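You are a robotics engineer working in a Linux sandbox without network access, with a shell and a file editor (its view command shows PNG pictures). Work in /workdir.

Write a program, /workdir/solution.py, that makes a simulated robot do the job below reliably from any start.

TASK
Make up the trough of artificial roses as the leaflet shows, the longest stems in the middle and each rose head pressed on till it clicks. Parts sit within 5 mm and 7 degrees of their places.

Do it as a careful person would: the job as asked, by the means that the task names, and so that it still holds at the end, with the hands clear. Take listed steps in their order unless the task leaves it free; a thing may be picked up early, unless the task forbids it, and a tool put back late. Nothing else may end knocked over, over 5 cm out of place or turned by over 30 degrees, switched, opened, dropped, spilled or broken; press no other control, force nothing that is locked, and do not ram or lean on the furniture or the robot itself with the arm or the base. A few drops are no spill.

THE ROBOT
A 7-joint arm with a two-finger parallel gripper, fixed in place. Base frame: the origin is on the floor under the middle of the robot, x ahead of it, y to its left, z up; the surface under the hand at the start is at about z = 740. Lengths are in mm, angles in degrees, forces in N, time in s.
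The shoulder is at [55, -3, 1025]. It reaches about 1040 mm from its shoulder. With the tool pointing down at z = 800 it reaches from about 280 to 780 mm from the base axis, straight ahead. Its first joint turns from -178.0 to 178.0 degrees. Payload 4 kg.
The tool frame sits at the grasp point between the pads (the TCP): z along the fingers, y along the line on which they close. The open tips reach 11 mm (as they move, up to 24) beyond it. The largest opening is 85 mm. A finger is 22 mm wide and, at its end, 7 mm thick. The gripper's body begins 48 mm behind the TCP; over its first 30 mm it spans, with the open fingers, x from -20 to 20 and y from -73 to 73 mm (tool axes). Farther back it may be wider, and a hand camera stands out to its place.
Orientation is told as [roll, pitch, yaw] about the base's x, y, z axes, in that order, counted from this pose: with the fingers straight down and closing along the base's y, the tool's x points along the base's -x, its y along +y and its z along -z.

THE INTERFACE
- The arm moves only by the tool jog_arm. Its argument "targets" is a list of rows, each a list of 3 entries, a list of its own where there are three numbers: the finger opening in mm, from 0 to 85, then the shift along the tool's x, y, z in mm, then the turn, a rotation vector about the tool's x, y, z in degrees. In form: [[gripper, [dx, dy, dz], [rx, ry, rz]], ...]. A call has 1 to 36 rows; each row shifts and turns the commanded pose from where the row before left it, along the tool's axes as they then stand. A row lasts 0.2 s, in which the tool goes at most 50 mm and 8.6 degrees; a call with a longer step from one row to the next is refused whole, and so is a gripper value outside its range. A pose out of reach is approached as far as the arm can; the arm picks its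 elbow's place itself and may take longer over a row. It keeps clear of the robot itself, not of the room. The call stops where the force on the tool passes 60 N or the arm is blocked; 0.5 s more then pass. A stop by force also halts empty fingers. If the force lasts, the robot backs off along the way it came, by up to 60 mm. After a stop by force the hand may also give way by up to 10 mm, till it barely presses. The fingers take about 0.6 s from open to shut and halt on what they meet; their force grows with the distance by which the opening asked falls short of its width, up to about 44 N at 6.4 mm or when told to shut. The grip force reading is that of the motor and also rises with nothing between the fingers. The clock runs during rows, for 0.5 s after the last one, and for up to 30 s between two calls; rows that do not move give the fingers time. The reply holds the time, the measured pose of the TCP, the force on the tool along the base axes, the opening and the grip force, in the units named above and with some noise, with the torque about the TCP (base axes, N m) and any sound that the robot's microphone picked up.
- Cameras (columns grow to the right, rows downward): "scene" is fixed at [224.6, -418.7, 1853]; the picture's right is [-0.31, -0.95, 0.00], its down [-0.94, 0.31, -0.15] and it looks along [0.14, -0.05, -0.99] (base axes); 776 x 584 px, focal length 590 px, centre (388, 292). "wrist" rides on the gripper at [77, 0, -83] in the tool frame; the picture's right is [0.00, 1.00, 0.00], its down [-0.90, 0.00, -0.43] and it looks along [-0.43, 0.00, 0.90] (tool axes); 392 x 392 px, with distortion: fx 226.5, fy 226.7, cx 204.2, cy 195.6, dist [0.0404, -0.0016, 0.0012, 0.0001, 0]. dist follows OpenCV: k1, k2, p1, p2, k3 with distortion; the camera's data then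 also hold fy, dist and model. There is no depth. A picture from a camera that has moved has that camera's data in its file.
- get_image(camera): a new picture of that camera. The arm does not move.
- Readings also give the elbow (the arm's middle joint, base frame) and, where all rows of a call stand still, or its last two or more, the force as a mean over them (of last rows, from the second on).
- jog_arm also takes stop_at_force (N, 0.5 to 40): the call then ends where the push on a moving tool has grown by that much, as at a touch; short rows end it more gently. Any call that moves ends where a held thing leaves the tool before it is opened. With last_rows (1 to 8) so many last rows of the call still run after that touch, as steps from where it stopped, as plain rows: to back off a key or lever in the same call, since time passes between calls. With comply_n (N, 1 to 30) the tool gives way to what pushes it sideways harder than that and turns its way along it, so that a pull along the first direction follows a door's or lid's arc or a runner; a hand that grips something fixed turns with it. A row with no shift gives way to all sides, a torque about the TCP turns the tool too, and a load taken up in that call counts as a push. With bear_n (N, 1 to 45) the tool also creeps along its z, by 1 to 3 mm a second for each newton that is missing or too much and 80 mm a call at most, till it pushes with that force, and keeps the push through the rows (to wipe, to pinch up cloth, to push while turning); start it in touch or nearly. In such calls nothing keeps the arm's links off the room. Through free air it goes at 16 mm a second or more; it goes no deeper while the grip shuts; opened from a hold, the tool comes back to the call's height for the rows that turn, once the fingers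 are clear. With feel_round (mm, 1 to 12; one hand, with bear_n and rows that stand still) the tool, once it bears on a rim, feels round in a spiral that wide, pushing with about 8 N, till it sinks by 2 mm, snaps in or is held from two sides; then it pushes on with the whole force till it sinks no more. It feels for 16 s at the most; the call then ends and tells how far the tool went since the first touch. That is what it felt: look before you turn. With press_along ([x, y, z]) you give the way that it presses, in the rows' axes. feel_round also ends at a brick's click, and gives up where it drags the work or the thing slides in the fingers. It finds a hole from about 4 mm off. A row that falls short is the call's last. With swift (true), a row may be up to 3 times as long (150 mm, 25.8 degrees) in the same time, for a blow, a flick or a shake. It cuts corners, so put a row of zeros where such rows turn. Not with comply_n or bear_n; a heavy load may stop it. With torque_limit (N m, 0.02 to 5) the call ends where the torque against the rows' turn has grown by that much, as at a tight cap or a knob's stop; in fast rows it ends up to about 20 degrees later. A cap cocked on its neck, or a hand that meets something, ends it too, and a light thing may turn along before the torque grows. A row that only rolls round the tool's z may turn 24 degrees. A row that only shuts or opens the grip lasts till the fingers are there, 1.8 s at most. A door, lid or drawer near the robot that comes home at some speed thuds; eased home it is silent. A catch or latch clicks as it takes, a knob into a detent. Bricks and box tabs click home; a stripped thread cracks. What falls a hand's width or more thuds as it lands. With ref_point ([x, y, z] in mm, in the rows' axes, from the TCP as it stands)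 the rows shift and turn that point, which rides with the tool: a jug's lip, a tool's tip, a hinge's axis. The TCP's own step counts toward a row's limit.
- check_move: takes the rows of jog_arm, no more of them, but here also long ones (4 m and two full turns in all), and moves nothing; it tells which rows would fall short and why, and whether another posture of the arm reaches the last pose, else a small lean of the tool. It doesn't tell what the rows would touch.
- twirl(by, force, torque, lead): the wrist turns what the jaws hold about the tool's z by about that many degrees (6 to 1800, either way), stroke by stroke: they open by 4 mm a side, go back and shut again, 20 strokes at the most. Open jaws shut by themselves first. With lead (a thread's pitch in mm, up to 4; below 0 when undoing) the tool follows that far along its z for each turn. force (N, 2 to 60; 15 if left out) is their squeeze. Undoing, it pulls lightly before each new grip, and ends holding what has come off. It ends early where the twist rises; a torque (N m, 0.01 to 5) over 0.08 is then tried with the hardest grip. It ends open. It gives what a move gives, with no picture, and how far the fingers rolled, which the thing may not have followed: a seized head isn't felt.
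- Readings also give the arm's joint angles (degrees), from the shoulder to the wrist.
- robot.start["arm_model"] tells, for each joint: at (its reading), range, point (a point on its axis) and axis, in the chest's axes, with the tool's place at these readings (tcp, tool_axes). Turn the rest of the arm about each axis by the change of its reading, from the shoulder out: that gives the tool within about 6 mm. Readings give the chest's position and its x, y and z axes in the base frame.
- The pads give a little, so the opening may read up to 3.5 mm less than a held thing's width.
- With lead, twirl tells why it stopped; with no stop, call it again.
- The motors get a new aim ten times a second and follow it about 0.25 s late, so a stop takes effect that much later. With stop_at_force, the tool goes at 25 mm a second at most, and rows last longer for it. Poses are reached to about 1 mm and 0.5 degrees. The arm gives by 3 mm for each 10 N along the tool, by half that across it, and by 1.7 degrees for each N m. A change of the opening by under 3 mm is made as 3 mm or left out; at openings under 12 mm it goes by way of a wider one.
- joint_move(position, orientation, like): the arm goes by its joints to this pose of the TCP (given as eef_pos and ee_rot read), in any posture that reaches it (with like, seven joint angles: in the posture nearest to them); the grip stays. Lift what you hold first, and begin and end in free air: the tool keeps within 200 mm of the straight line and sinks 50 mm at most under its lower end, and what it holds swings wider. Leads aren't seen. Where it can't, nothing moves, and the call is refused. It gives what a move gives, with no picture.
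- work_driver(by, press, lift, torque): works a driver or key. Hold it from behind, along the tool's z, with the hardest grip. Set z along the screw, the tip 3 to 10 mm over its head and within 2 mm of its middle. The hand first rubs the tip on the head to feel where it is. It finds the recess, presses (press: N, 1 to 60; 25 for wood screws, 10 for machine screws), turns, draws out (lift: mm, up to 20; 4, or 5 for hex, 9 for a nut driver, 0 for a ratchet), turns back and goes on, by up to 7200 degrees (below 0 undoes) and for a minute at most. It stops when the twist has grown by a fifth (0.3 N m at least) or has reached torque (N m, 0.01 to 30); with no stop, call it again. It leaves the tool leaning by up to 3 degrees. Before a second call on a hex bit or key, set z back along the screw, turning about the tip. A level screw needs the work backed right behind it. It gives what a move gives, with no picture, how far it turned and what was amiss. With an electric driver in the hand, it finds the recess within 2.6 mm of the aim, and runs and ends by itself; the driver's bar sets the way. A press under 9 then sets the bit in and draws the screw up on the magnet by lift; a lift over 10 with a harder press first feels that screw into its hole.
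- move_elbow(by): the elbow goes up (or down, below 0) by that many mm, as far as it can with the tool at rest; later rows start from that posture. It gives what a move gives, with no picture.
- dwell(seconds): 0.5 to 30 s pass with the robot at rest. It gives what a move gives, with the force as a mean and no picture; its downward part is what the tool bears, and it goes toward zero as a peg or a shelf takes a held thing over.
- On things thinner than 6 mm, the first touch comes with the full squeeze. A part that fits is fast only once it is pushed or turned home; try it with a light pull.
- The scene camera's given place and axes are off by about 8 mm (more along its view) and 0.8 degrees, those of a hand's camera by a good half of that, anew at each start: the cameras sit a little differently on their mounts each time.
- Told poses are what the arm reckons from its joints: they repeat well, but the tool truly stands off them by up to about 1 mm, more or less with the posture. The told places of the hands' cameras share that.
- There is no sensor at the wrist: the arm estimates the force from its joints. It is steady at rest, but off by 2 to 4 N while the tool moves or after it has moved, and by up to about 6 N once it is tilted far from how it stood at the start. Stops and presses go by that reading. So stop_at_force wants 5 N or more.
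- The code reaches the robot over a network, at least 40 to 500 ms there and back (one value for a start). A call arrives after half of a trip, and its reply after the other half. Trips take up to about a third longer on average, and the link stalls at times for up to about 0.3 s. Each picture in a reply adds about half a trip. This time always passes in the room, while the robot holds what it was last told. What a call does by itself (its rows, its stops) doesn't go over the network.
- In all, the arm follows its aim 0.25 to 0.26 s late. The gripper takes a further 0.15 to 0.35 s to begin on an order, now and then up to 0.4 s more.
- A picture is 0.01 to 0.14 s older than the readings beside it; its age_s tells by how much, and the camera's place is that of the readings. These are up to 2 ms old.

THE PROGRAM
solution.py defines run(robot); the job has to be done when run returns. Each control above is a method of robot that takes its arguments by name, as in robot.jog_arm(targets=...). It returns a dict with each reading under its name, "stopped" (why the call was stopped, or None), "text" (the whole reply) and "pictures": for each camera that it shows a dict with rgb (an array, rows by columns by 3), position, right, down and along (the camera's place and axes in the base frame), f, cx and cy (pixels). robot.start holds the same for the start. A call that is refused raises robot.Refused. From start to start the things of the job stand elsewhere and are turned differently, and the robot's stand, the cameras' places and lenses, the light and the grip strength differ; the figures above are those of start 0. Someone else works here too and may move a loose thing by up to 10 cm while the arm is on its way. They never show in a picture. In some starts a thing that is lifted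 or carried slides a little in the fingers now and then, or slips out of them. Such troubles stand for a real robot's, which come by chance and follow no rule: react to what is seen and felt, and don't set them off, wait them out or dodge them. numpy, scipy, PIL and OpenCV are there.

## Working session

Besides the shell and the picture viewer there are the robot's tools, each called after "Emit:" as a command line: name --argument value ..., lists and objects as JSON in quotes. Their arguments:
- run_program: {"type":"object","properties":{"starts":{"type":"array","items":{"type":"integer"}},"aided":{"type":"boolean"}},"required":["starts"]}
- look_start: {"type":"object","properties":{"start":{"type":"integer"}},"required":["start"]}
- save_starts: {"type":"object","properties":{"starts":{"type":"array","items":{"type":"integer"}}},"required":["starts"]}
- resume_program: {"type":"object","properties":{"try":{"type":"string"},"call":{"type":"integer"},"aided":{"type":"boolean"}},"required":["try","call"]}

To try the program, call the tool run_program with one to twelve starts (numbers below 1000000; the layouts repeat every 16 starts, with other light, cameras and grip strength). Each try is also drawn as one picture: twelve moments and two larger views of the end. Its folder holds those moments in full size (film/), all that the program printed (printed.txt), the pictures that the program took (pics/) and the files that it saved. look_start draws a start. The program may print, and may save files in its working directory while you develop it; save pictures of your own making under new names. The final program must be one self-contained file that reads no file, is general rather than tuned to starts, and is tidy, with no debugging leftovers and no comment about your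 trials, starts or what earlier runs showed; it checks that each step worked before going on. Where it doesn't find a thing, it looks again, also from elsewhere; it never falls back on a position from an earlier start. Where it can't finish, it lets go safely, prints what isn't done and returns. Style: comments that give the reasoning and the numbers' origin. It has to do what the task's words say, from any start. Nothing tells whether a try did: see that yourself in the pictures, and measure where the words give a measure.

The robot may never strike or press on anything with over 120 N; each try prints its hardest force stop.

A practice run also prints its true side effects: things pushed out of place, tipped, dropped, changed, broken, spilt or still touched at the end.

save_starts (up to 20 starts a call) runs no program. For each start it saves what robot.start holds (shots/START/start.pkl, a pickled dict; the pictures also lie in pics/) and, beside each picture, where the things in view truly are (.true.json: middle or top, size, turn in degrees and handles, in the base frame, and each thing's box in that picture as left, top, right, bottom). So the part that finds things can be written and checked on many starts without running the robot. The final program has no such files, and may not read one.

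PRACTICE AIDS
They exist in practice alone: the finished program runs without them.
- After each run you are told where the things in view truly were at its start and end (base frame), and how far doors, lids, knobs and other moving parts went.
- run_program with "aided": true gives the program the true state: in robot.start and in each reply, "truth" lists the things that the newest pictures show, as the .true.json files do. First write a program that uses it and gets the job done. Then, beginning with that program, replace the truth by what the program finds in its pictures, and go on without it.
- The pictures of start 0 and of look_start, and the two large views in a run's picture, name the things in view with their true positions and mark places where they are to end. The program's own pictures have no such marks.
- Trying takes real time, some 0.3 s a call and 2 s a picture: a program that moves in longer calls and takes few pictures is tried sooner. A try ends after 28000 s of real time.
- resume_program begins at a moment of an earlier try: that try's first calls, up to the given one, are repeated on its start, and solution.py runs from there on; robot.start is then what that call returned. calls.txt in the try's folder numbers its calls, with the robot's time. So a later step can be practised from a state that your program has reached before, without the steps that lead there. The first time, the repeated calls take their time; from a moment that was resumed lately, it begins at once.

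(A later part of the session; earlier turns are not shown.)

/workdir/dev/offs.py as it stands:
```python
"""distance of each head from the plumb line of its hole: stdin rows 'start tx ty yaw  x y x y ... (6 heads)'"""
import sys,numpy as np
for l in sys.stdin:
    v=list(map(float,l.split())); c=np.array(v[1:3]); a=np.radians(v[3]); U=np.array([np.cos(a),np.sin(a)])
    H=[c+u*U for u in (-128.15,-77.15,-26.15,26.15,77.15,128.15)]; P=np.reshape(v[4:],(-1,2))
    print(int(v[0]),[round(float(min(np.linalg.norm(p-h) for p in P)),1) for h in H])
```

Emit:
run_program --starts '[167,168,169,170,171,172,173,174,175,176,177,178]'

```text
start 167: the program ran to its end; ended at 1095 s after 707 calls; force stops 0; side effects: none; picture: runs/049_start167/film.png
truly, at the start (base frame, mm): moss block middle [244.0, -385.0, 774.0], turned -114.0 degrees; moss block middle [377.0, -582.0, 774.0], turned -135.0 degrees; short stem middle [459.0, -113.0, 815.0], turned -135.0 degrees; medium stem middle [515.0, -167.0, 831.0], turned -135.0 degrees; long stem middle [519.0, -279.0, 845.0], turned -135.0 degrees; long stem middle [462.0, -219.0, 846.0], turned -135.0 degrees; medium stem middle [571.0, -223.0, 831.0], turned -135.0 degrees; short stem middle [406.0, -166.0, 815.0], turned -135.0 degrees; yellow rose head middle [148.0, -530.0, 787.0], turned -135.0 degrees; pink rose head middle [152.0, -640.0, 787.0], turned -135.0 degrees; white rose head middle [92.0, -474.0, 787.0], turned -135.0 degrees; white rose head middle [95.0, -583.0, 787.0], turned -135.0 degrees; pink rose head middle [39.0, -527.0, 787.0], turned -135.0 degrees; yellow rose head middle [205.0, -587.0, 787.0], turned -135.0 degrees; flower kit board middle [343.0, -414.0,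 758.0], turned -135.0 degrees; flower trough middle [380.0, -451.0, 772.0], turned -135.0 degrees
truly, at the end (base frame, mm): moss block middle [434.0, -396.0, 782.0], turned -135.0 degrees; moss block middle [324.0, -506.0, 782.0], turned -134.0 degrees; short stem middle [466.0, -358.0, 835.0], turned 78.0 degrees; medium stem middle [322.0, -510.0, 850.0], turned 151.0 degrees; long stem middle [358.0, -473.0, 865.0], turned 153.0 degrees; long stem middle [396.0, -429.0, 865.0], turned 33.0 degrees; medium stem middle [432.0, -400.0, 850.0], turned 157.0 degrees; short stem middle [286.0, -539.0, 835.0], turned 34.0 degrees; yellow rose head middle [470.0, -359.0, 910.0], turned -75.0 degrees; pink rose head middle [434.0, -396.0, 940.0], turned -104.0 degrees; white rose head middle [398.0, -432.0, 970.0], turned -105.0 degrees; white rose head middle [359.0, -470.0, 970.0], turned -90.0 degrees; pink rose head middle [324.0, -507.0, 940.0], turned -105.0 degrees; yellow rose head middle [288.0, -542.0, 910.0], turned -135.0 degrees; flower trough middle [379.0, -450.0, 772.0], turned -135.0 degrees; flower kit board middle [343.0, -414.0, 758.0], turned -135.0 degrees
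The trough is made up.

start 168: the program ran to its end; ended at 1249 s after 700 calls; force stops 0; side effects: none; picture: runs/049_start168/film.png
truly, at the start (base frame, mm): moss block middle [409.0, -344.0, 774.0], turned -150.0 degrees; moss block middle [447.0, -582.0, 774.0], turned -135.0 degrees; short stem middle [530.0, -113.0, 815.0], turned -135.0 degrees; medium stem middle [585.0, -167.0, 831.0], turned -135.0 degrees; long stem middle [717.0, -339.0, 764.0], turned 69.0 degrees; long stem middle [532.0, -219.0, 846.0], turned -135.0 degrees; medium stem middle [693.0, -235.0, 767.0], turned -20.0 degrees; short stem middle [477.0, -166.0, 815.0], turned -135.0 degrees; yellow rose head middle [219.0, -530.0, 787.0], turned -135.0 degrees; pink rose head middle [223.0, -640.0, 787.0], turned -135.0 degrees; white rose head middle [163.0, -474.0, 787.0], turned -135.0 degrees; white rose head middle [166.0, -583.0, 787.0], turned -135.0 degrees; pink rose head middle [109.0, -527.0, 787.0], turned -135.0 degrees; yellow rose head middle [276.0, -587.0, 787.0], turned -135.0 degrees; flower trough middle [450.0, -451.0, 772.0], turned -135.0 degrees; flower kit board middle [414.0, -414.0, 758.0], turned -135.0 degrees
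truly, at the end (base frame, mm): moss block middle [506.0, -396.0, 782.0], turned 45.0 degrees; moss block middle [395.0, -506.0, 782.0], turned -135.0 degrees; short stem middle [357.0, -547.0, 835.0], turned 150.0 degrees; medium stem middle [505.0, -401.0, 850.0], turned 163.0 degrees; long stem middle [428.0, -469.0, 865.0], turned 72.0 degrees; long stem middle [467.0, -430.0, 865.0], turned 45.0 degrees; medium stem middle [400.0, -507.0, 850.0], turned -96.0 degrees; short stem middle [546.0, -360.0, 835.0], turned -82.0 degrees; yellow rose head middle [543.0, -360.0, 910.0], turned 30.0 degrees; pink rose head middle [506.0, -397.0, 940.0], turned -75.0 degrees; white rose head middle [433.0, -471.0, 970.0], turned -90.0 degrees; white rose head middle [469.0, -433.0, 970.0], turned -90.0 degrees; pink rose head middle [396.0, -507.0, 940.0], turned -105.0 degrees; yellow rose head middle [359.0, -543.0, 910.0], turned -134.0 degrees; flower trough middle [450.0, -451.0, 772.0], turned -135.0 degrees; flower kit board middle [414.0, -414.0, 758.0], turned -135.0 degrees
The trough is made up.

start 169: the program ran to its end; ended at 1291 s after 671 calls; force stops 0; side effects: none; picture: runs/049_start169/film.png
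truly, at the start (base frame, mm): moss block middle [262.0, -520.0, 774.0], turned -142.0 degrees; moss block middle [501.0, -605.0, 772.0], turned -8.0 degrees; short stem middle [495.0, -140.0, 756.0], turned 45.0 degrees; medium stem middle [515.0, -237.0, 831.0], turned -135.0 degrees; long stem middle [519.0, -349.0, 845.0], turned -135.0 degrees; long stem middle [462.0, -290.0, 846.0], turned -135.0 degrees; medium stem middle [571.0, -294.0, 831.0], turned -135.0 degrees; short stem middle [406.0, -236.0, 815.0], turned -135.0 degrees; yellow rose head middle [148.0, -601.0, 787.0], turned -135.0 degrees; pink rose head middle [152.0, -711.0, 787.0], turned -135.0 degrees; white rose head middle [92.0, -544.0, 787.0], turned -135.0 degrees; white rose head middle [95.0, -654.0, 787.0], turned -135.0 degrees; pink rose head middle [39.0, -598.0, 787.0], turned -135.0 degrees; yellow rose head middle [205.0, -658.0, 787.0], turned -135.0 degrees; flower kit board middle [343.0, -484.0, 758.0], turned -135.0 degrees; flower trough middle [380.0, -521.0, 772.0], turned -135.0 degrees
truly, at the end (base frame, mm): moss block middle [434.0, -467.0, 782.0], turned 45.0 degrees; moss block middle [325.0, -577.0, 782.0], turned -135.0 degrees; short stem middle [289.0, -609.0, 835.0], turned -26.0 degrees; medium stem middle [324.0, -581.0, 850.0], turned 165.0 degrees; long stem middle [366.0, -541.0, 865.0], turned -91.0 degrees; long stem middle [395.0, -500.0, 865.0], turned 38.0 degrees; medium stem middle [433.0, -471.0, 850.0], turned 169.0 degrees; short stem middle [468.0, -426.0, 835.0], turned 31.0 degrees; yellow rose head middle [470.0, -429.0, 910.0], turned -120.0 degrees; pink rose head middle [325.0, -577.0, 940.0], turned -75.0 degrees; white rose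 head middle [362.0, -541.0, 970.0], turned -90.0 degrees; white rose head middle [398.0, -503.0, 970.0], turned -105.0 degrees; pink rose head middle [434.0, -467.0, 940.0], turned -120.0 degrees; yellow rose head middle [288.0, -612.0, 910.0], turned -120.0 degrees; flower trough middle [380.0, -521.0, 772.0], turned -135.0 degrees; flower kit board middle [343.0, -484.0, 758.0], turned -135.0 degrees
The trough is made up.

start 170: the program ran to its end; ended at 1267 s after 776 calls; force stops 0; side effects: none; picture: runs/049_start170/film.png
truly, at the start (base frame, mm): moss block middle [432.0, -5.0, 774.0], turned -96.0 degrees; moss block middle [628.0, -195.0, 774.0], turned -90.0 degrees; short stem middle [354.0, 195.0, 815.0], turned -90.0 degrees; medium stem middle [432.0, 196.0, 831.0], turned -90.0 degrees; long stem middle [633.0, 169.0, 764.0], turned 111.0 degrees; long stem middle [431.0, 121.0, 846.0], turned -90.0 degrees; medium stem middle [512.0, 196.0, 831.0], turned -90.0 degrees; short stem middle [354.0, 120.0, 815.0], turned -90.0 degrees; yellow rose head middle [430.0, -320.0, 787.0], turned -90.0 degrees; pink rose head middle [510.0, -395.0, 787.0], turned -90.0 degrees; white rose head middle [350.0, -320.0, 787.0], turned -90.0 degrees; white rose head middle [430.0, -395.0, 787.0], turned -90.0 degrees; pink rose head middle [350.0, -395.0, 787.0], turned -90.0 degrees; yellow rose head middle [510.0, -320.0, 787.0], turned -90.0 degrees; flower trough middle [537.0, -100.0, 772.0], turned -90.0 degrees; flower kit board middle [485.0, -100.0, 758.0], turned -90.0 degrees
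truly, at the end (base frame, mm): moss block middle [537.0, -23.0, 782.0], turned -90.0 degrees; moss block middle [537.0, -178.0, 782.0], turned -90.0 degrees; short stem middle [536.0, 25.0, 835.0], turned 159.0 degrees; medium stem middle [534.0, -181.0, 850.0], turned 150.0 degrees; long stem middle [533.0, -128.0, 865.0], turned 122.0 degrees; long stem middle [541.0, -75.0, 865.0], turned -87.0 degrees; medium stem middle [535.0, -27.0, 850.0], turned 153.0 degrees; short stem middle [535.0, -225.0, 835.0], turned 23.0 degrees; yellow rose head middle [537.0, -229.0, 910.0], turned -45.0 degrees; pink rose head middle [537.0, -24.0, 940.0], turned -60.0 degrees; white rose head middle [537.0, -126.0, 970.0], turned 0.0 degrees; white rose head middle [537.0, -75.0, 970.0], turned -30.0 degrees; pink rose head middle [536.0, -177.0, 940.0], turned -15.0 degrees; yellow rose head middle [537.0, 29.0, 910.0], turned -75.0 degrees; flower trough middle [537.0, -100.0, 772.0], turned -90.0 degrees; flower kit board middle [485.0, -100.0, 758.0], turned -90.0 degrees
Setback: the white rose head is not where it was.
The trough is made up.

start 171: the program ran to its end; ended at 888 s after 629 calls; force stops 0; side effects: none; picture: runs/049_start171/film.png
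truly, at the start (base frame, mm): moss block middle [370.0, -204.0, 774.0], turned -62.0 degrees; moss block middle [539.0, -431.0, 770.0], turned -127.0 degrees; short stem middle [459.0, -42.0, 815.0], turned -135.0 degrees; medium stem middle [515.0, -96.0, 831.0], turned -135.0 degrees; long stem middle [519.0, -208.0, 845.0], turned -135.0 degrees; long stem middle [462.0, -149.0, 846.0], turned -135.0 degrees; medium stem middle [571.0, -153.0, 831.0], turned -135.0 degrees; short stem middle [406.0, -95.0, 815.0], turned -135.0 degrees; yellow rose head middle [148.0, -460.0, 787.0], turned -135.0 degrees; pink rose head middle [152.0, -569.0, 787.0], turned -135.0 degrees; white rose head middle [92.0, -403.0, 787.0], turned -135.0 degrees; white rose head middle [95.0, -513.0, 787.0], turned -135.0 degrees; pink rose head middle [39.0, -456.0, 787.0], turned -135.0 degrees; yellow rose head middle [205.0, -516.0, 787.0], turned -135.0 degrees; flower trough middle [380.0, -380.0, 772.0], turned -135.0 degrees; flower kit board middle [343.0, -343.0, 758.0], turned -135.0 degrees
truly, at the end (base frame, mm): moss block middle [434.0, -325.0, 782.0], turned -135.0 degrees; moss block middle [324.0, -435.0, 782.0], turned -135.0 degrees; short stem middle [292.0, -472.0, 835.0], turned -91.0 degrees; medium stem middle [437.0, -325.0, 850.0], turned -84.0 degrees; long stem middle [364.0, -398.0, 866.0], turned -93.0 degrees; long stem middle [401.0, -362.0, 865.0], turned -86.0 degrees; medium stem middle [322.0, -439.0, 850.0], turned 148.0 degrees; short stem middle [468.0, -285.0, 835.0], turned 31.0 degrees; yellow rose head middle [288.0, -472.0, 910.0], turned -30.0 degrees; pink rose head middle [434.0, -326.0, 940.0], turned -120.0 degrees; white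 rose head middle [360.0, -397.0, 970.0], turned -90.0 degrees; white rose head middle [397.0, -362.0, 970.0], turned -120.0 degrees; pink rose head middle [324.0, -435.0, 940.0], turned -120.0 degrees; yellow rose head middle [470.0, -288.0, 910.0], turned -105.0 degrees; flower trough middle [379.0, -379.0, 772.0], turned -135.0 degrees; flower kit board middle [343.0, -343.0, 758.0], turned -135.0 degrees
The trough is made up.

start 172: the program ran to its end; ended at 1307 s after 843 calls; force stops 0; side effects: none; picture: runs/049_start172/film.png
truly, at the start (base frame, mm): moss block middle [566.0, -464.0, 770.0], turned -131.0 degrees; moss block middle [377.0, -582.0, 774.0], turned -135.0 degrees; short stem middle [459.0, -112.0, 815.0], turned -135.0 degrees; medium stem middle [515.0, -167.0, 831.0], turned -135.0 degrees; long stem middle [665.0, -261.0, 758.0], turned -91.0 degrees; long stem middle [549.0, -237.0, 783.0], turned 103.0 degrees; medium stem middle [637.0, -170.0, 754.0], turned -85.0 degrees; short stem middle [379.0, -217.0, 765.0], turned 73.0 degrees; yellow rose head middle [148.0, -530.0, 787.0], turned -135.0 degrees; pink rose head middle [152.0, -640.0, 787.0], turned -135.0 degrees; white rose head middle [92.0, -474.0, 787.0], turned -135.0 degrees; white rose head middle [95.0, -583.0, 787.0], turned -135.0 degrees; pink rose head middle [39.0, -527.0, 787.0], turned -135.0 degrees; yellow rose head middle [205.0, -587.0, 787.0], turned -135.0 degrees; flower kit board middle [343.0, -414.0, 758.0], turned -135.0 degrees; flower trough middle [380.0, -451.0, 772.0], turned -135.0 degrees
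truly, at the end (base frame, mm): moss block middle [326.0, -506.0, 782.0], turned -135.0 degrees; moss block middle [435.0, -396.0, 782.0], turned -135.0 degrees; short stem middle [475.0, -359.0, 835.0], turned -94.0 degrees; medium stem middle [433.0, -399.0, 850.0], turned 151.0 degrees; long stem middle [402.0, -430.0, 865.0], turned -53.0 degrees; long stem middle [358.0, -467.0, 865.0], turned 68.0 degrees; medium stem middle [326.0, -510.0, 850.0], turned -171.0 degrees; short stem middle [286.0, -540.0, 835.0], turned 54.0 degrees; yellow rose head middle [471.0, -359.0, 910.0], turned -75.0 degrees; pink rose head middle [326.0, -506.0, 940.0], turned -105.0 degrees; white rose head middle [361.0, -468.0, 970.0], turned -90.0 degrees; white rose head middle [399.0, -432.0, 970.0], turned -105.0 degrees; pink rose head middle [434.0, -396.0, 940.0], turned -105.0 degrees; yellow rose head middle [289.0, -542.0, 910.0], turned -120.0 degrees; flower trough middle [380.0, -451.0, 772.0], turned -135.0 degrees; flower kit board middle [343.0, -414.0, 758.0], turned -135.0 degrees
The trough is made up.

start 173: the program ran to its end; ended at 1877 s after 1140 calls; force stops 0; side effects: none; picture: runs/049_start173/film.png
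truly, at the start (base frame, mm): moss block middle [368.0, -241.0, 774.0], turned 54.0 degrees; moss block middle [602.0, -536.0, 765.0], turned -154.0 degrees; short stem middle [530.0, -42.0, 815.0], turned -135.0 degrees; medium stem middle [585.0, -96.0, 831.0], turned -135.0 degrees; long stem middle [720.0, -228.0, 764.0], turned 104.0 degrees; long stem middle [532.0, -149.0, 846.0], turned -135.0 degrees; medium stem middle [691.0, -161.0, 767.0], turned -140.0 degrees; short stem middle [477.0, -95.0, 815.0], turned -135.0 degrees; yellow rose head middle [219.0, -460.0, 787.0], turned -135.0 degrees; pink rose head middle [223.0, -569.0, 787.0], turned -135.0 degrees; white rose head middle [163.0, -403.0, 787.0], turned -135.0 degrees; white rose head middle [166.0, -513.0, 787.0], turned -135.0 degrees; pink rose head middle [110.0, -456.0, 787.0], turned -135.0 degrees; yellow rose head middle [276.0, -516.0, 787.0], turned -135.0 degrees; flower kit board middle [414.0, -343.0, 758.0], turned -135.0 degrees; flower trough middle [450.0, -380.0, 772.0], turned -135.0 degrees
truly, at the end (base frame, mm): moss block middle [505.0, -326.0, 782.0], turned 45.0 degrees; moss block middle [396.0, -436.0, 782.0], turned -135.0 degrees; short stem middle [357.0, -476.0, 835.0], turned 135.0 degrees; medium stem middle [504.0, -322.0, 850.0], turned 11.0 degrees; long stem middle [428.0, -398.0, 865.0], turned 81.0 degrees; long stem middle [464.0, -365.0, 865.0], turned 123.0 degrees; medium stem middle [392.0, -435.0, 850.0], turned 75.0 degrees; short stem middle [546.0, -289.0, 835.0], turned -86.0 degrees; yellow rose head middle [542.0, -290.0, 910.0], turned -120.0 degrees; pink rose head middle [505.0, -326.0, 940.0], turned -90.0 degrees; white rose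 head middle [432.0, -399.0, 970.0], turned -90.0 degrees; white rose head middle [467.0, -363.0, 970.0], turned -90.0 degrees; pink rose head middle [396.0, -436.0, 940.0], turned -120.0 degrees; yellow rose head middle [359.0, -473.0, 910.0], turned -135.0 degrees; flower trough middle [450.0, -380.0, 772.0], turned -135.0 degrees; flower kit board middle [414.0, -343.0, 758.0], turned -135.0 degrees
Setback: the hand met something on its way to the medium stem.
Setback: the hand met something on its way to the medium stem.
Setback: the stem does not go into its hole.
The trough is made up.

start 174: the program ran to its end; ended at 1180 s after 718 calls; force stops 0; side effects: none; picture: runs/049_start174/film.png
truly, at the start (base frame, mm): moss block middle [360.0, -336.0, 774.0], turned 153.0 degrees; moss block middle [625.0, -512.0, 770.0], turned 173.0 degrees; short stem middle [530.0, -112.0, 815.0], turned -135.0 degrees; medium stem middle [585.0, -167.0, 831.0], turned -135.0 degrees; long stem middle [593.0, -280.0, 845.0], turned -79.0 degrees; long stem middle [538.0, -276.0, 759.0], turned -139.0 degrees; medium stem middle [642.0, -223.0, 831.0], turned -135.0 degrees; short stem middle [477.0, -166.0, 815.0], turned -135.0 degrees; yellow rose head middle [219.0, -530.0, 787.0], turned -135.0 degrees; pink rose head middle [223.0, -640.0, 787.0], turned -135.0 degrees; white rose head middle [163.0, -474.0, 787.0], turned -135.0 degrees; white rose head middle [166.0, -583.0, 787.0], turned -135.0 degrees; pink rose head middle [110.0, -527.0, 787.0], turned -135.0 degrees; yellow rose head middle [276.0, -587.0, 787.0], turned -135.0 degrees
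truly, at the end (base frame, mm): moss block middle [505.0, -396.0, 782.0], turned 45.0 degrees; moss block middle [396.0, -506.0, 782.0], turned 45.0 degrees; short stem middle [356.0, -539.0, 835.0], turned 41.0 degrees; medium stem middle [399.0, -505.0, 850.0], turned -69.0 degrees; long stem middle [465.0, -430.0, 865.0], turned 60.0 degrees; long stem middle [436.0, -467.0, 865.0], turned -51.0 degrees; medium stem middle [502.0, -394.0, 850.0], turned 64.0 degrees; short stem middle [539.0, -355.0, 835.0], turned 30.0 degrees; yellow rose head middle [359.0, -541.0, 910.0], turned -135.0 degrees; pink rose head middle [396.0, -506.0, 940.0], turned -90.0 degrees; white rose head middle [433.0, -470.0, 970.0], turned -90.0 degrees; white rose head middle [469.0, -432.0, 970.0], turned -90.0 degrees; pink rose head middle [505.0, -395.0, 940.0], turned -90.0 degrees; yellow rose head middle [541.0, -358.0, 910.0], turned -90.0 degrees; flower trough middle [450.0, -450.0, 772.0], turned -135.0 degrees; flower kit board middle [414.0, -414.0, 758.0], turned -135.0 degrees
The trough is made up.

start 175: the program ran to its end; ended at 975 s after 626 calls; force stops 0; side effects: none; picture: runs/049_start175/film.png
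truly, at the start (base frame, mm): moss block middle [375.0, -320.0, 774.0], turned 8.0 degrees; moss block middle [620.0, -484.0, 772.0], turned -40.0 degrees; short stem middle [565.0, -77.0, 815.0], turned -135.0 degrees; medium stem middle [621.0, -131.0, 831.0], turned -135.0 degrees; long stem middle [625.0, -243.0, 845.0], turned -135.0 degrees; long stem middle [568.0, -184.0, 846.0], turned -135.0 degrees; medium stem middle [677.0, -188.0, 831.0], turned -135.0 degrees; short stem middle [512.0, -130.0, 815.0], turned -135.0 degrees; yellow rose head middle [254.0, -495.0, 787.0], turned -135.0 degrees; pink rose head middle [258.0, -605.0, 787.0], turned -135.0 degrees; white rose head middle [198.0, -438.0, 787.0], turned -135.0 degrees; white rose head middle [201.0, -548.0, 787.0], turned -135.0 degrees; pink rose head middle [145.0, -491.0, 787.0], turned -135.0 degrees; yellow rose head middle [311.0, -552.0, 787.0], turned -135.0 degrees; flower kit board middle [449.0, -378.0, 758.0], turned -135.0 degrees; flower trough middle [486.0, -415.0, 772.0], turned -135.0 degrees
truly, at the end (base frame, mm): moss block middle [540.0, -361.0, 782.0], turned -135.0 degrees; moss block middle [431.0, -470.0, 782.0], turned -135.0 degrees; short stem middle [393.0, -510.0, 835.0], turned 154.0 degrees; medium stem middle [537.0, -359.0, 850.0], turned 58.0 degrees; long stem middle [499.0, -395.0, 865.0], turned 64.0 degrees; long stem middle [465.0, -430.0, 865.0], turned 41.0 degrees; medium stem middle [429.0, -467.0, 850.0], turned 35.0 degrees; short stem middle [573.0, -322.0, 835.0], turned 42.0 degrees; yellow rose head middle [394.0, -507.0, 910.0], turned -90.0 degrees; pink rose head middle [431.0, -470.0, 940.0], turned -105.0 degrees; white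 rose head middle [468.0, -433.0, 970.0], turned -90.0 degrees; white rose head middle [503.0, -396.0, 970.0], turned -89.0 degrees; pink rose head middle [540.0, -361.0, 940.0], turned -105.0 degrees; yellow rose head middle [576.0, -324.0, 910.0], turned -90.0 degrees; flower trough middle [485.0, -415.0, 772.0], turned -135.0 degrees; flower kit board middle [449.0, -378.0, 758.0], turned -135.0 degrees
The trough is made up.

start 176: the program ran to its end; ended at 1205 s after 734 calls; force stops 0; side effects: none; picture: runs/049_start176/film.png
truly, at the start (base frame, mm): moss block middle [416.0, -408.0, 774.0], turned -107.0 degrees; moss block middle [447.0, -653.0, 774.0], turned -135.0 degrees; short stem middle [530.0, -183.0, 815.0], turned -135.0 degrees; medium stem middle [585.0, -237.0, 831.0], turned -135.0 degrees; long stem middle [590.0, -349.0, 845.0], turned -135.0 degrees; long stem middle [532.0, -290.0, 846.0], turned -135.0 degrees; medium stem middle [642.0, -294.0, 831.0], turned -135.0 degrees; short stem middle [476.0, -236.0, 815.0], turned -135.0 degrees; yellow rose head middle [219.0, -601.0, 787.0], turned -135.0 degrees; pink rose head middle [223.0, -711.0, 787.0], turned -135.0 degrees; white rose head middle [163.0, -545.0, 787.0], turned -135.0 degrees; white rose head middle [166.0, -654.0, 787.0], turned -135.0 degrees; pink rose head middle [109.0, -598.0, 787.0], turned -135.0 degrees; yellow rose head middle [276.0, -658.0, 787.0], turned -135.0 degrees; flower kit board middle [414.0, -484.0, 758.0], turned -135.0 degrees; flower trough middle [450.0, -521.0, 772.0], turned -135.0 degrees
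truly, at the end (base frame, mm): moss block middle [504.0, -467.0, 782.0], turned -135.0 degrees; moss block middle [395.0, -576.0, 782.0], turned -135.0 degrees; short stem middle [359.0, -617.0, 835.0], turned -168.0 degrees; medium stem middle [504.0, -470.0, 850.0], turned -167.0 degrees; long stem middle [434.0, -535.0, 865.0], turned -25.0 degrees; long stem middle [463.0, -503.0, 865.0], turned 78.0 degrees; medium stem middle [397.0, -579.0, 851.0], turned -168.0 degrees; short stem middle [536.0, -431.0, 835.0], turned 107.0 degrees; yellow rose head middle [540.0, -430.0, 910.0], turned -135.0 degrees; pink rose head middle [396.0, -575.0, 940.0], turned -75.0 degrees; white rose head middle [467.0, -503.0, 970.0], turned -75.0 degrees; white rose head middle [433.0, -539.0, 970.0], turned -105.0 degrees; pink rose head middle [503.0, -467.0, 940.0], turned -120.0 degrees; yellow rose head middle [358.0, -613.0, 910.0], turned 105.0 degrees; flower trough middle [449.0, -521.0, 772.0], turned -135.0 degrees; flower kit board middle [414.0, -485.0, 758.0], turned -135.0 degrees
The trough is made up.

start 177: the program ran to its end; ended at 1176 s after 659 calls; force stops 0; side effects: none; picture: runs/049_start177/film.png
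truly, at the start (base frame, mm): moss block middle [582.0, -377.0, 774.0], turned -135.0 degrees; moss block middle [447.0, -511.0, 774.0], turned -135.0 degrees; short stem middle [530.0, -42.0, 815.0], turned -135.0 degrees; medium stem middle [585.0, -96.0, 831.0], turned -135.0 degrees; long stem middle [590.0, -208.0, 845.0], turned -135.0 degrees; long stem middle [533.0, -151.0, 845.0], turned -135.0 degrees; medium stem middle [642.0, -153.0, 831.0], turned -135.0 degrees; short stem middle [476.0, -95.0, 815.0], turned -135.0 degrees; yellow rose head middle [219.0, -460.0, 787.0], turned -135.0 degrees; pink rose head middle [223.0, -569.0, 787.0], turned -135.0 degrees; white rose head middle [163.0, -403.0, 787.0], turned -135.0 degrees; white rose head middle [166.0, -513.0, 787.0], turned -135.0 degrees; pink rose head middle [110.0, -456.0, 787.0], turned -135.0 degrees; yellow rose head middle [276.0, -516.0, 787.0], turned -135.0 degrees
truly, at the end (base frame, mm): moss block middle [506.0, -325.0, 782.0], turned -135.0 degrees; moss block middle [396.0, -434.0, 782.0], turned -135.0 degrees; short stem middle [363.0, -470.0, 835.0], turned -85.0 degrees; medium stem middle [393.0, -430.0, 850.0], turned 34.0 degrees; long stem middle [431.0, -400.0, 865.0], turned 154.0 degrees; long stem middle [474.0, -361.0, 865.0], turned -90.0 degrees; medium stem middle [510.0, -324.0, 850.0], turned -85.0 degrees; short stem middle [541.0, -285.0, 835.0], turned 25.0 degrees; yellow rose head middle [543.0, -288.0, 910.0], turned -135.0 degrees; pink rose head middle [396.0, -433.0, 940.0], turned -104.0 degrees; white rose head middle [470.0, -361.0, 970.0], turned -91.0 degrees; white rose head middle [432.0, -396.0, 970.0], turned -90.0 degrees; pink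 rose head middle [506.0, -325.0, 940.0], turned -90.0 degrees; yellow rose head middle [359.0, -470.0, 910.0], turned -120.0 degrees; flower trough middle [450.0, -380.0, 772.0], turned -135.0 degrees; flower kit board middle [414.0, -343.0, 758.0], turned -135.0 degrees
The trough is made up.

start 178: the program ran to its end; ended at 1032 s after 651 calls; force stops 0; side effects: none; picture: runs/049_start178/film.png
truly, at the start (base frame, mm): moss block middle [472.0, -214.0, 774.0], turned 24.0 degrees; moss block middle [683.0, -510.0, 765.0], turned -119.0 degrees; short stem middle [600.0, -42.0, 815.0], turned -135.0 degrees; medium stem middle [656.0, -96.0, 831.0], turned -135.0 degrees; long stem middle [660.0, -208.0, 845.0], turned -135.0 degrees; long stem middle [603.0, -149.0, 846.0], turned -135.0 degrees; medium stem middle [713.0, -153.0, 831.0], turned -135.0 degrees; short stem middle [547.0, -95.0, 815.0], turned -135.0 degrees; yellow rose head middle [290.0, -460.0, 787.0], turned -135.0 degrees; pink rose head middle [293.0, -569.0, 787.0], turned -135.0 degrees; white rose head middle [233.0, -403.0, 787.0], turned -135.0 degrees; white rose head middle [237.0, -513.0, 787.0], turned -135.0 degrees; pink rose head middle [180.0, -456.0, 787.0], turned -135.0 degrees; yellow rose head middle [346.0, -516.0, 787.0], turned -135.0 degrees
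truly, at the end (base frame, mm): moss block middle [577.0, -325.0, 782.0], turned -135.0 degrees; moss block middle [467.0, -434.0, 782.0], turned -135.0 degrees; short stem middle [434.0, -469.0, 835.0], turned -80.0 degrees; medium stem middle [465.0, -437.0, 850.0], turned 165.0 degrees; long stem middle [506.0, -395.0, 865.0], turned -39.0 degrees; long stem middle [541.0, -366.0, 865.0], turned 180.0 degrees; medium stem middle [577.0, -330.0, 850.0], turned 170.0 degrees; short stem middle [610.0, -289.0, 835.0], turned 95.0 degrees; yellow rose head middle [614.0, -289.0, 910.0], turned -120.0 degrees; pink rose head middle [577.0, -326.0, 940.0], turned -75.0 degrees; white rose head middle [540.0, -362.0, 970.0], turned -75.0 degrees; white rose head middle [504.0, -398.0, 970.0], turned -90.0 degrees; pink rose head middle [466.0, -433.0, 940.0], turned -135.0 degrees; yellow rose head middle [430.0, -470.0, 910.0], turned -75.0 degrees; flower trough middle [521.0, -380.0, 772.0], turned -135.0 degrees; flower kit board middle [484.0, -343.0, 758.0], turned -135.0 degrees
The trough is made up.
```

```bash
cd /workdir && python3 dev/offs.py <<'EOF'
167 379 -450 -135 470 -359 434 -396 398 -432 359 -470 324 -507 288 -542
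168 450 -451 -135 543 -360 506 -397 433 -471 469 -433 396 -507 359 -543
169 380 -521 -135 470 -429 325 -577 362 -541 398 -503 434 -467 288 -612
170 537 -100 -90 537 -229 537 -24 537 -126 537 -75 536 -177 537 29
171 379 -379 -135 288 -472 434 -326 360 -397 397 -362 324 -435 470 -288
172 380 -451 -135 471 -359 326 -506 361 -468 399 -432 434 -396 289 -542
173 450 -380 -135 542 -290 505 -326 432 -399 467 -363 396 -436 359 -473
174 450 -450 -135 359 -541 396 -506 433 -470 469 -432 505 -395 541 -358
175 485 -415 -135 394 -507 431 -470 468 -433 503 -396 540 -361 576 -324
176 449 -521 -135 540 -430 396 -575 467 -503 433 -539 503 -467 358 -613
177 450 -380 -135 543 -288 396 -433 470 -361 432 -396 506 -325 359 -470
178 521 -380 -135 614 -289 577 -326 540 -362 504 -398 466 -433 430 -470
EOF
cmp solution.py dev/solution_049_final.py && cmp solution.py runs/049_start178/solution.py && echo same
grep -n "pickle\|open(\|imwrite\|imread\|truth\|note(\|start [0-9]\|run [0-9]" solution.py; grep -n "print(" solution.py; head -20 solution.py; python3 -m pyflakes solution.py 2>&1 | head
```

```text
167 [0.5, 0.7, 0.7, 2.1, 2.5, 1.4]
168 [2.4, 1.5, 0.7, 2.1, 1.5, 1.4]
169 [1.5, 0.8, 0.7, 1.6, 1.5, 1.4]
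170 [0.8, 1.2, 1.2, 0.2, 1.0, 0.8]
171 [0.5, 1.6, 1.6, 0.7, 1.5, 2.4]
172 [1.4, 0.7, 0.7, 1.6, 0.7, 0.5]
173 [1.5, 0.7, 2.1, 0.7, 1.5, 2.4]
174 [1.4, 0.6, 0.7, 2.1, 1.5, 0.5]
175 [0.5, 0.7, 0.7, 1.6, 0.7, 1.4]
176 [0.5, 0.8, 0.7, 2.5, 1.6, 1.4]
177 [2.8, 1.5, 1.6, 2.5, 1.6, 0.7]
178 [2.4, 1.5, 0.7, 1.6, 1.6, 0.7]
same
144:        """Exact up to 120, which is all that matters; beyond, it tells no more than the truth."""
2432:                print(f"Setback: {setback}.")
2439:        print(f"Not done: {', '.join(left)}." if left else "The trough is made up.")
"""Makes up the rose trough in the leaflet's order.

Moss blocks go into the two bays, stems into the moss from the outside in (short, medium, long),
and the heads onto them (yellow, pink, white). Everything is measured with the hand camera, whose
mount is calibrated first. Every move is planned against a model of what the pictures showed.
Lengths are in mm, angles in degrees, forces in N; places are in the base frame unless stated.
"""
import contextlib
import copy
import itertools
from functools import partial

import cv2
import numpy as np
from scipy import ndimage
from scipy.spatial import cKDTree
from scipy.spatial.transform import Rotation


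# ---------------------------------------------------------------------------------------------
python3.13: No module named pyflakes
```

View /workdir/runs/049_start173/film.png

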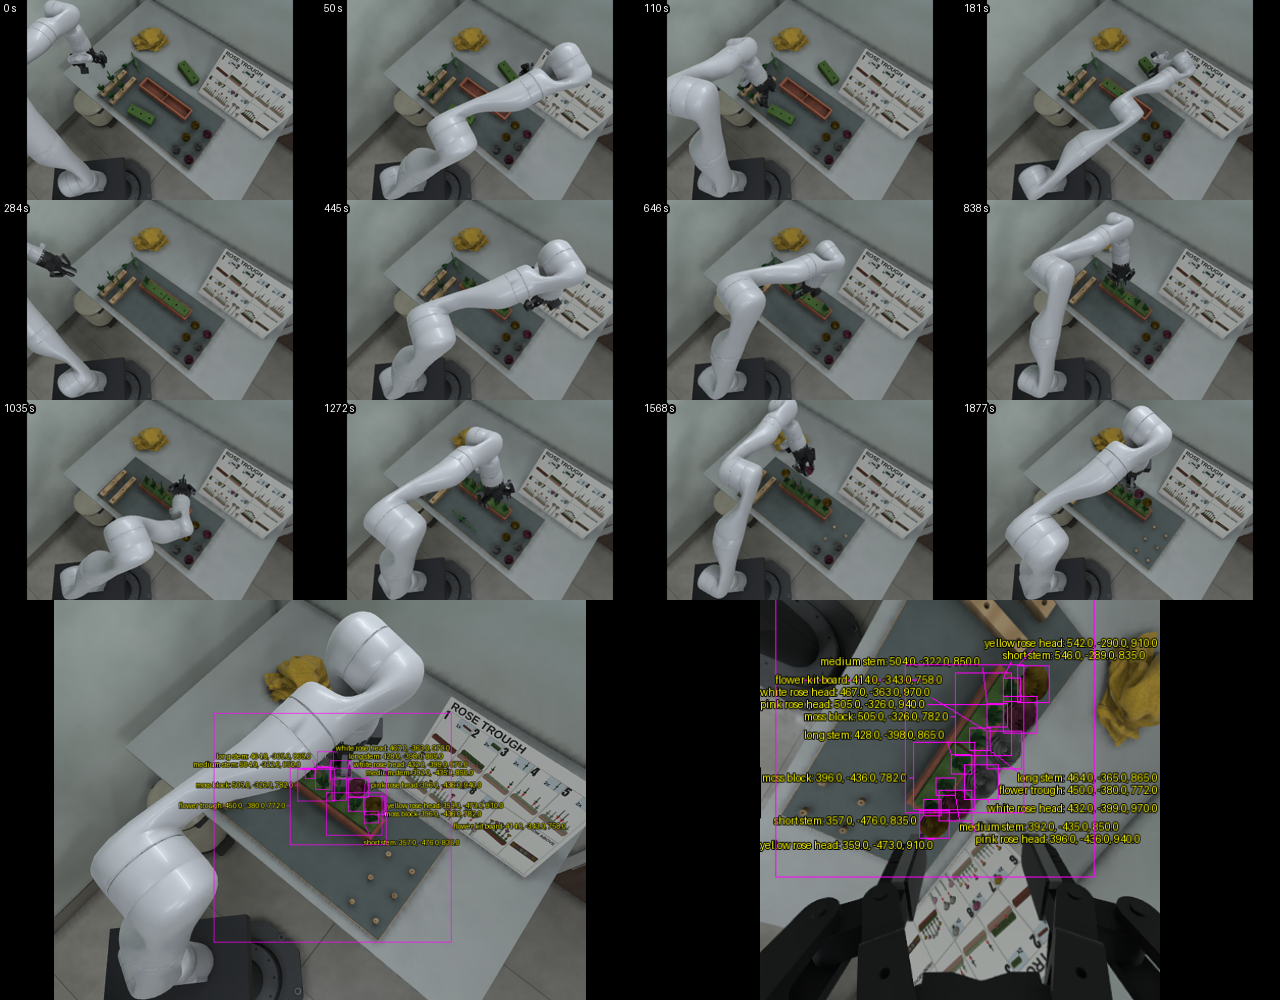

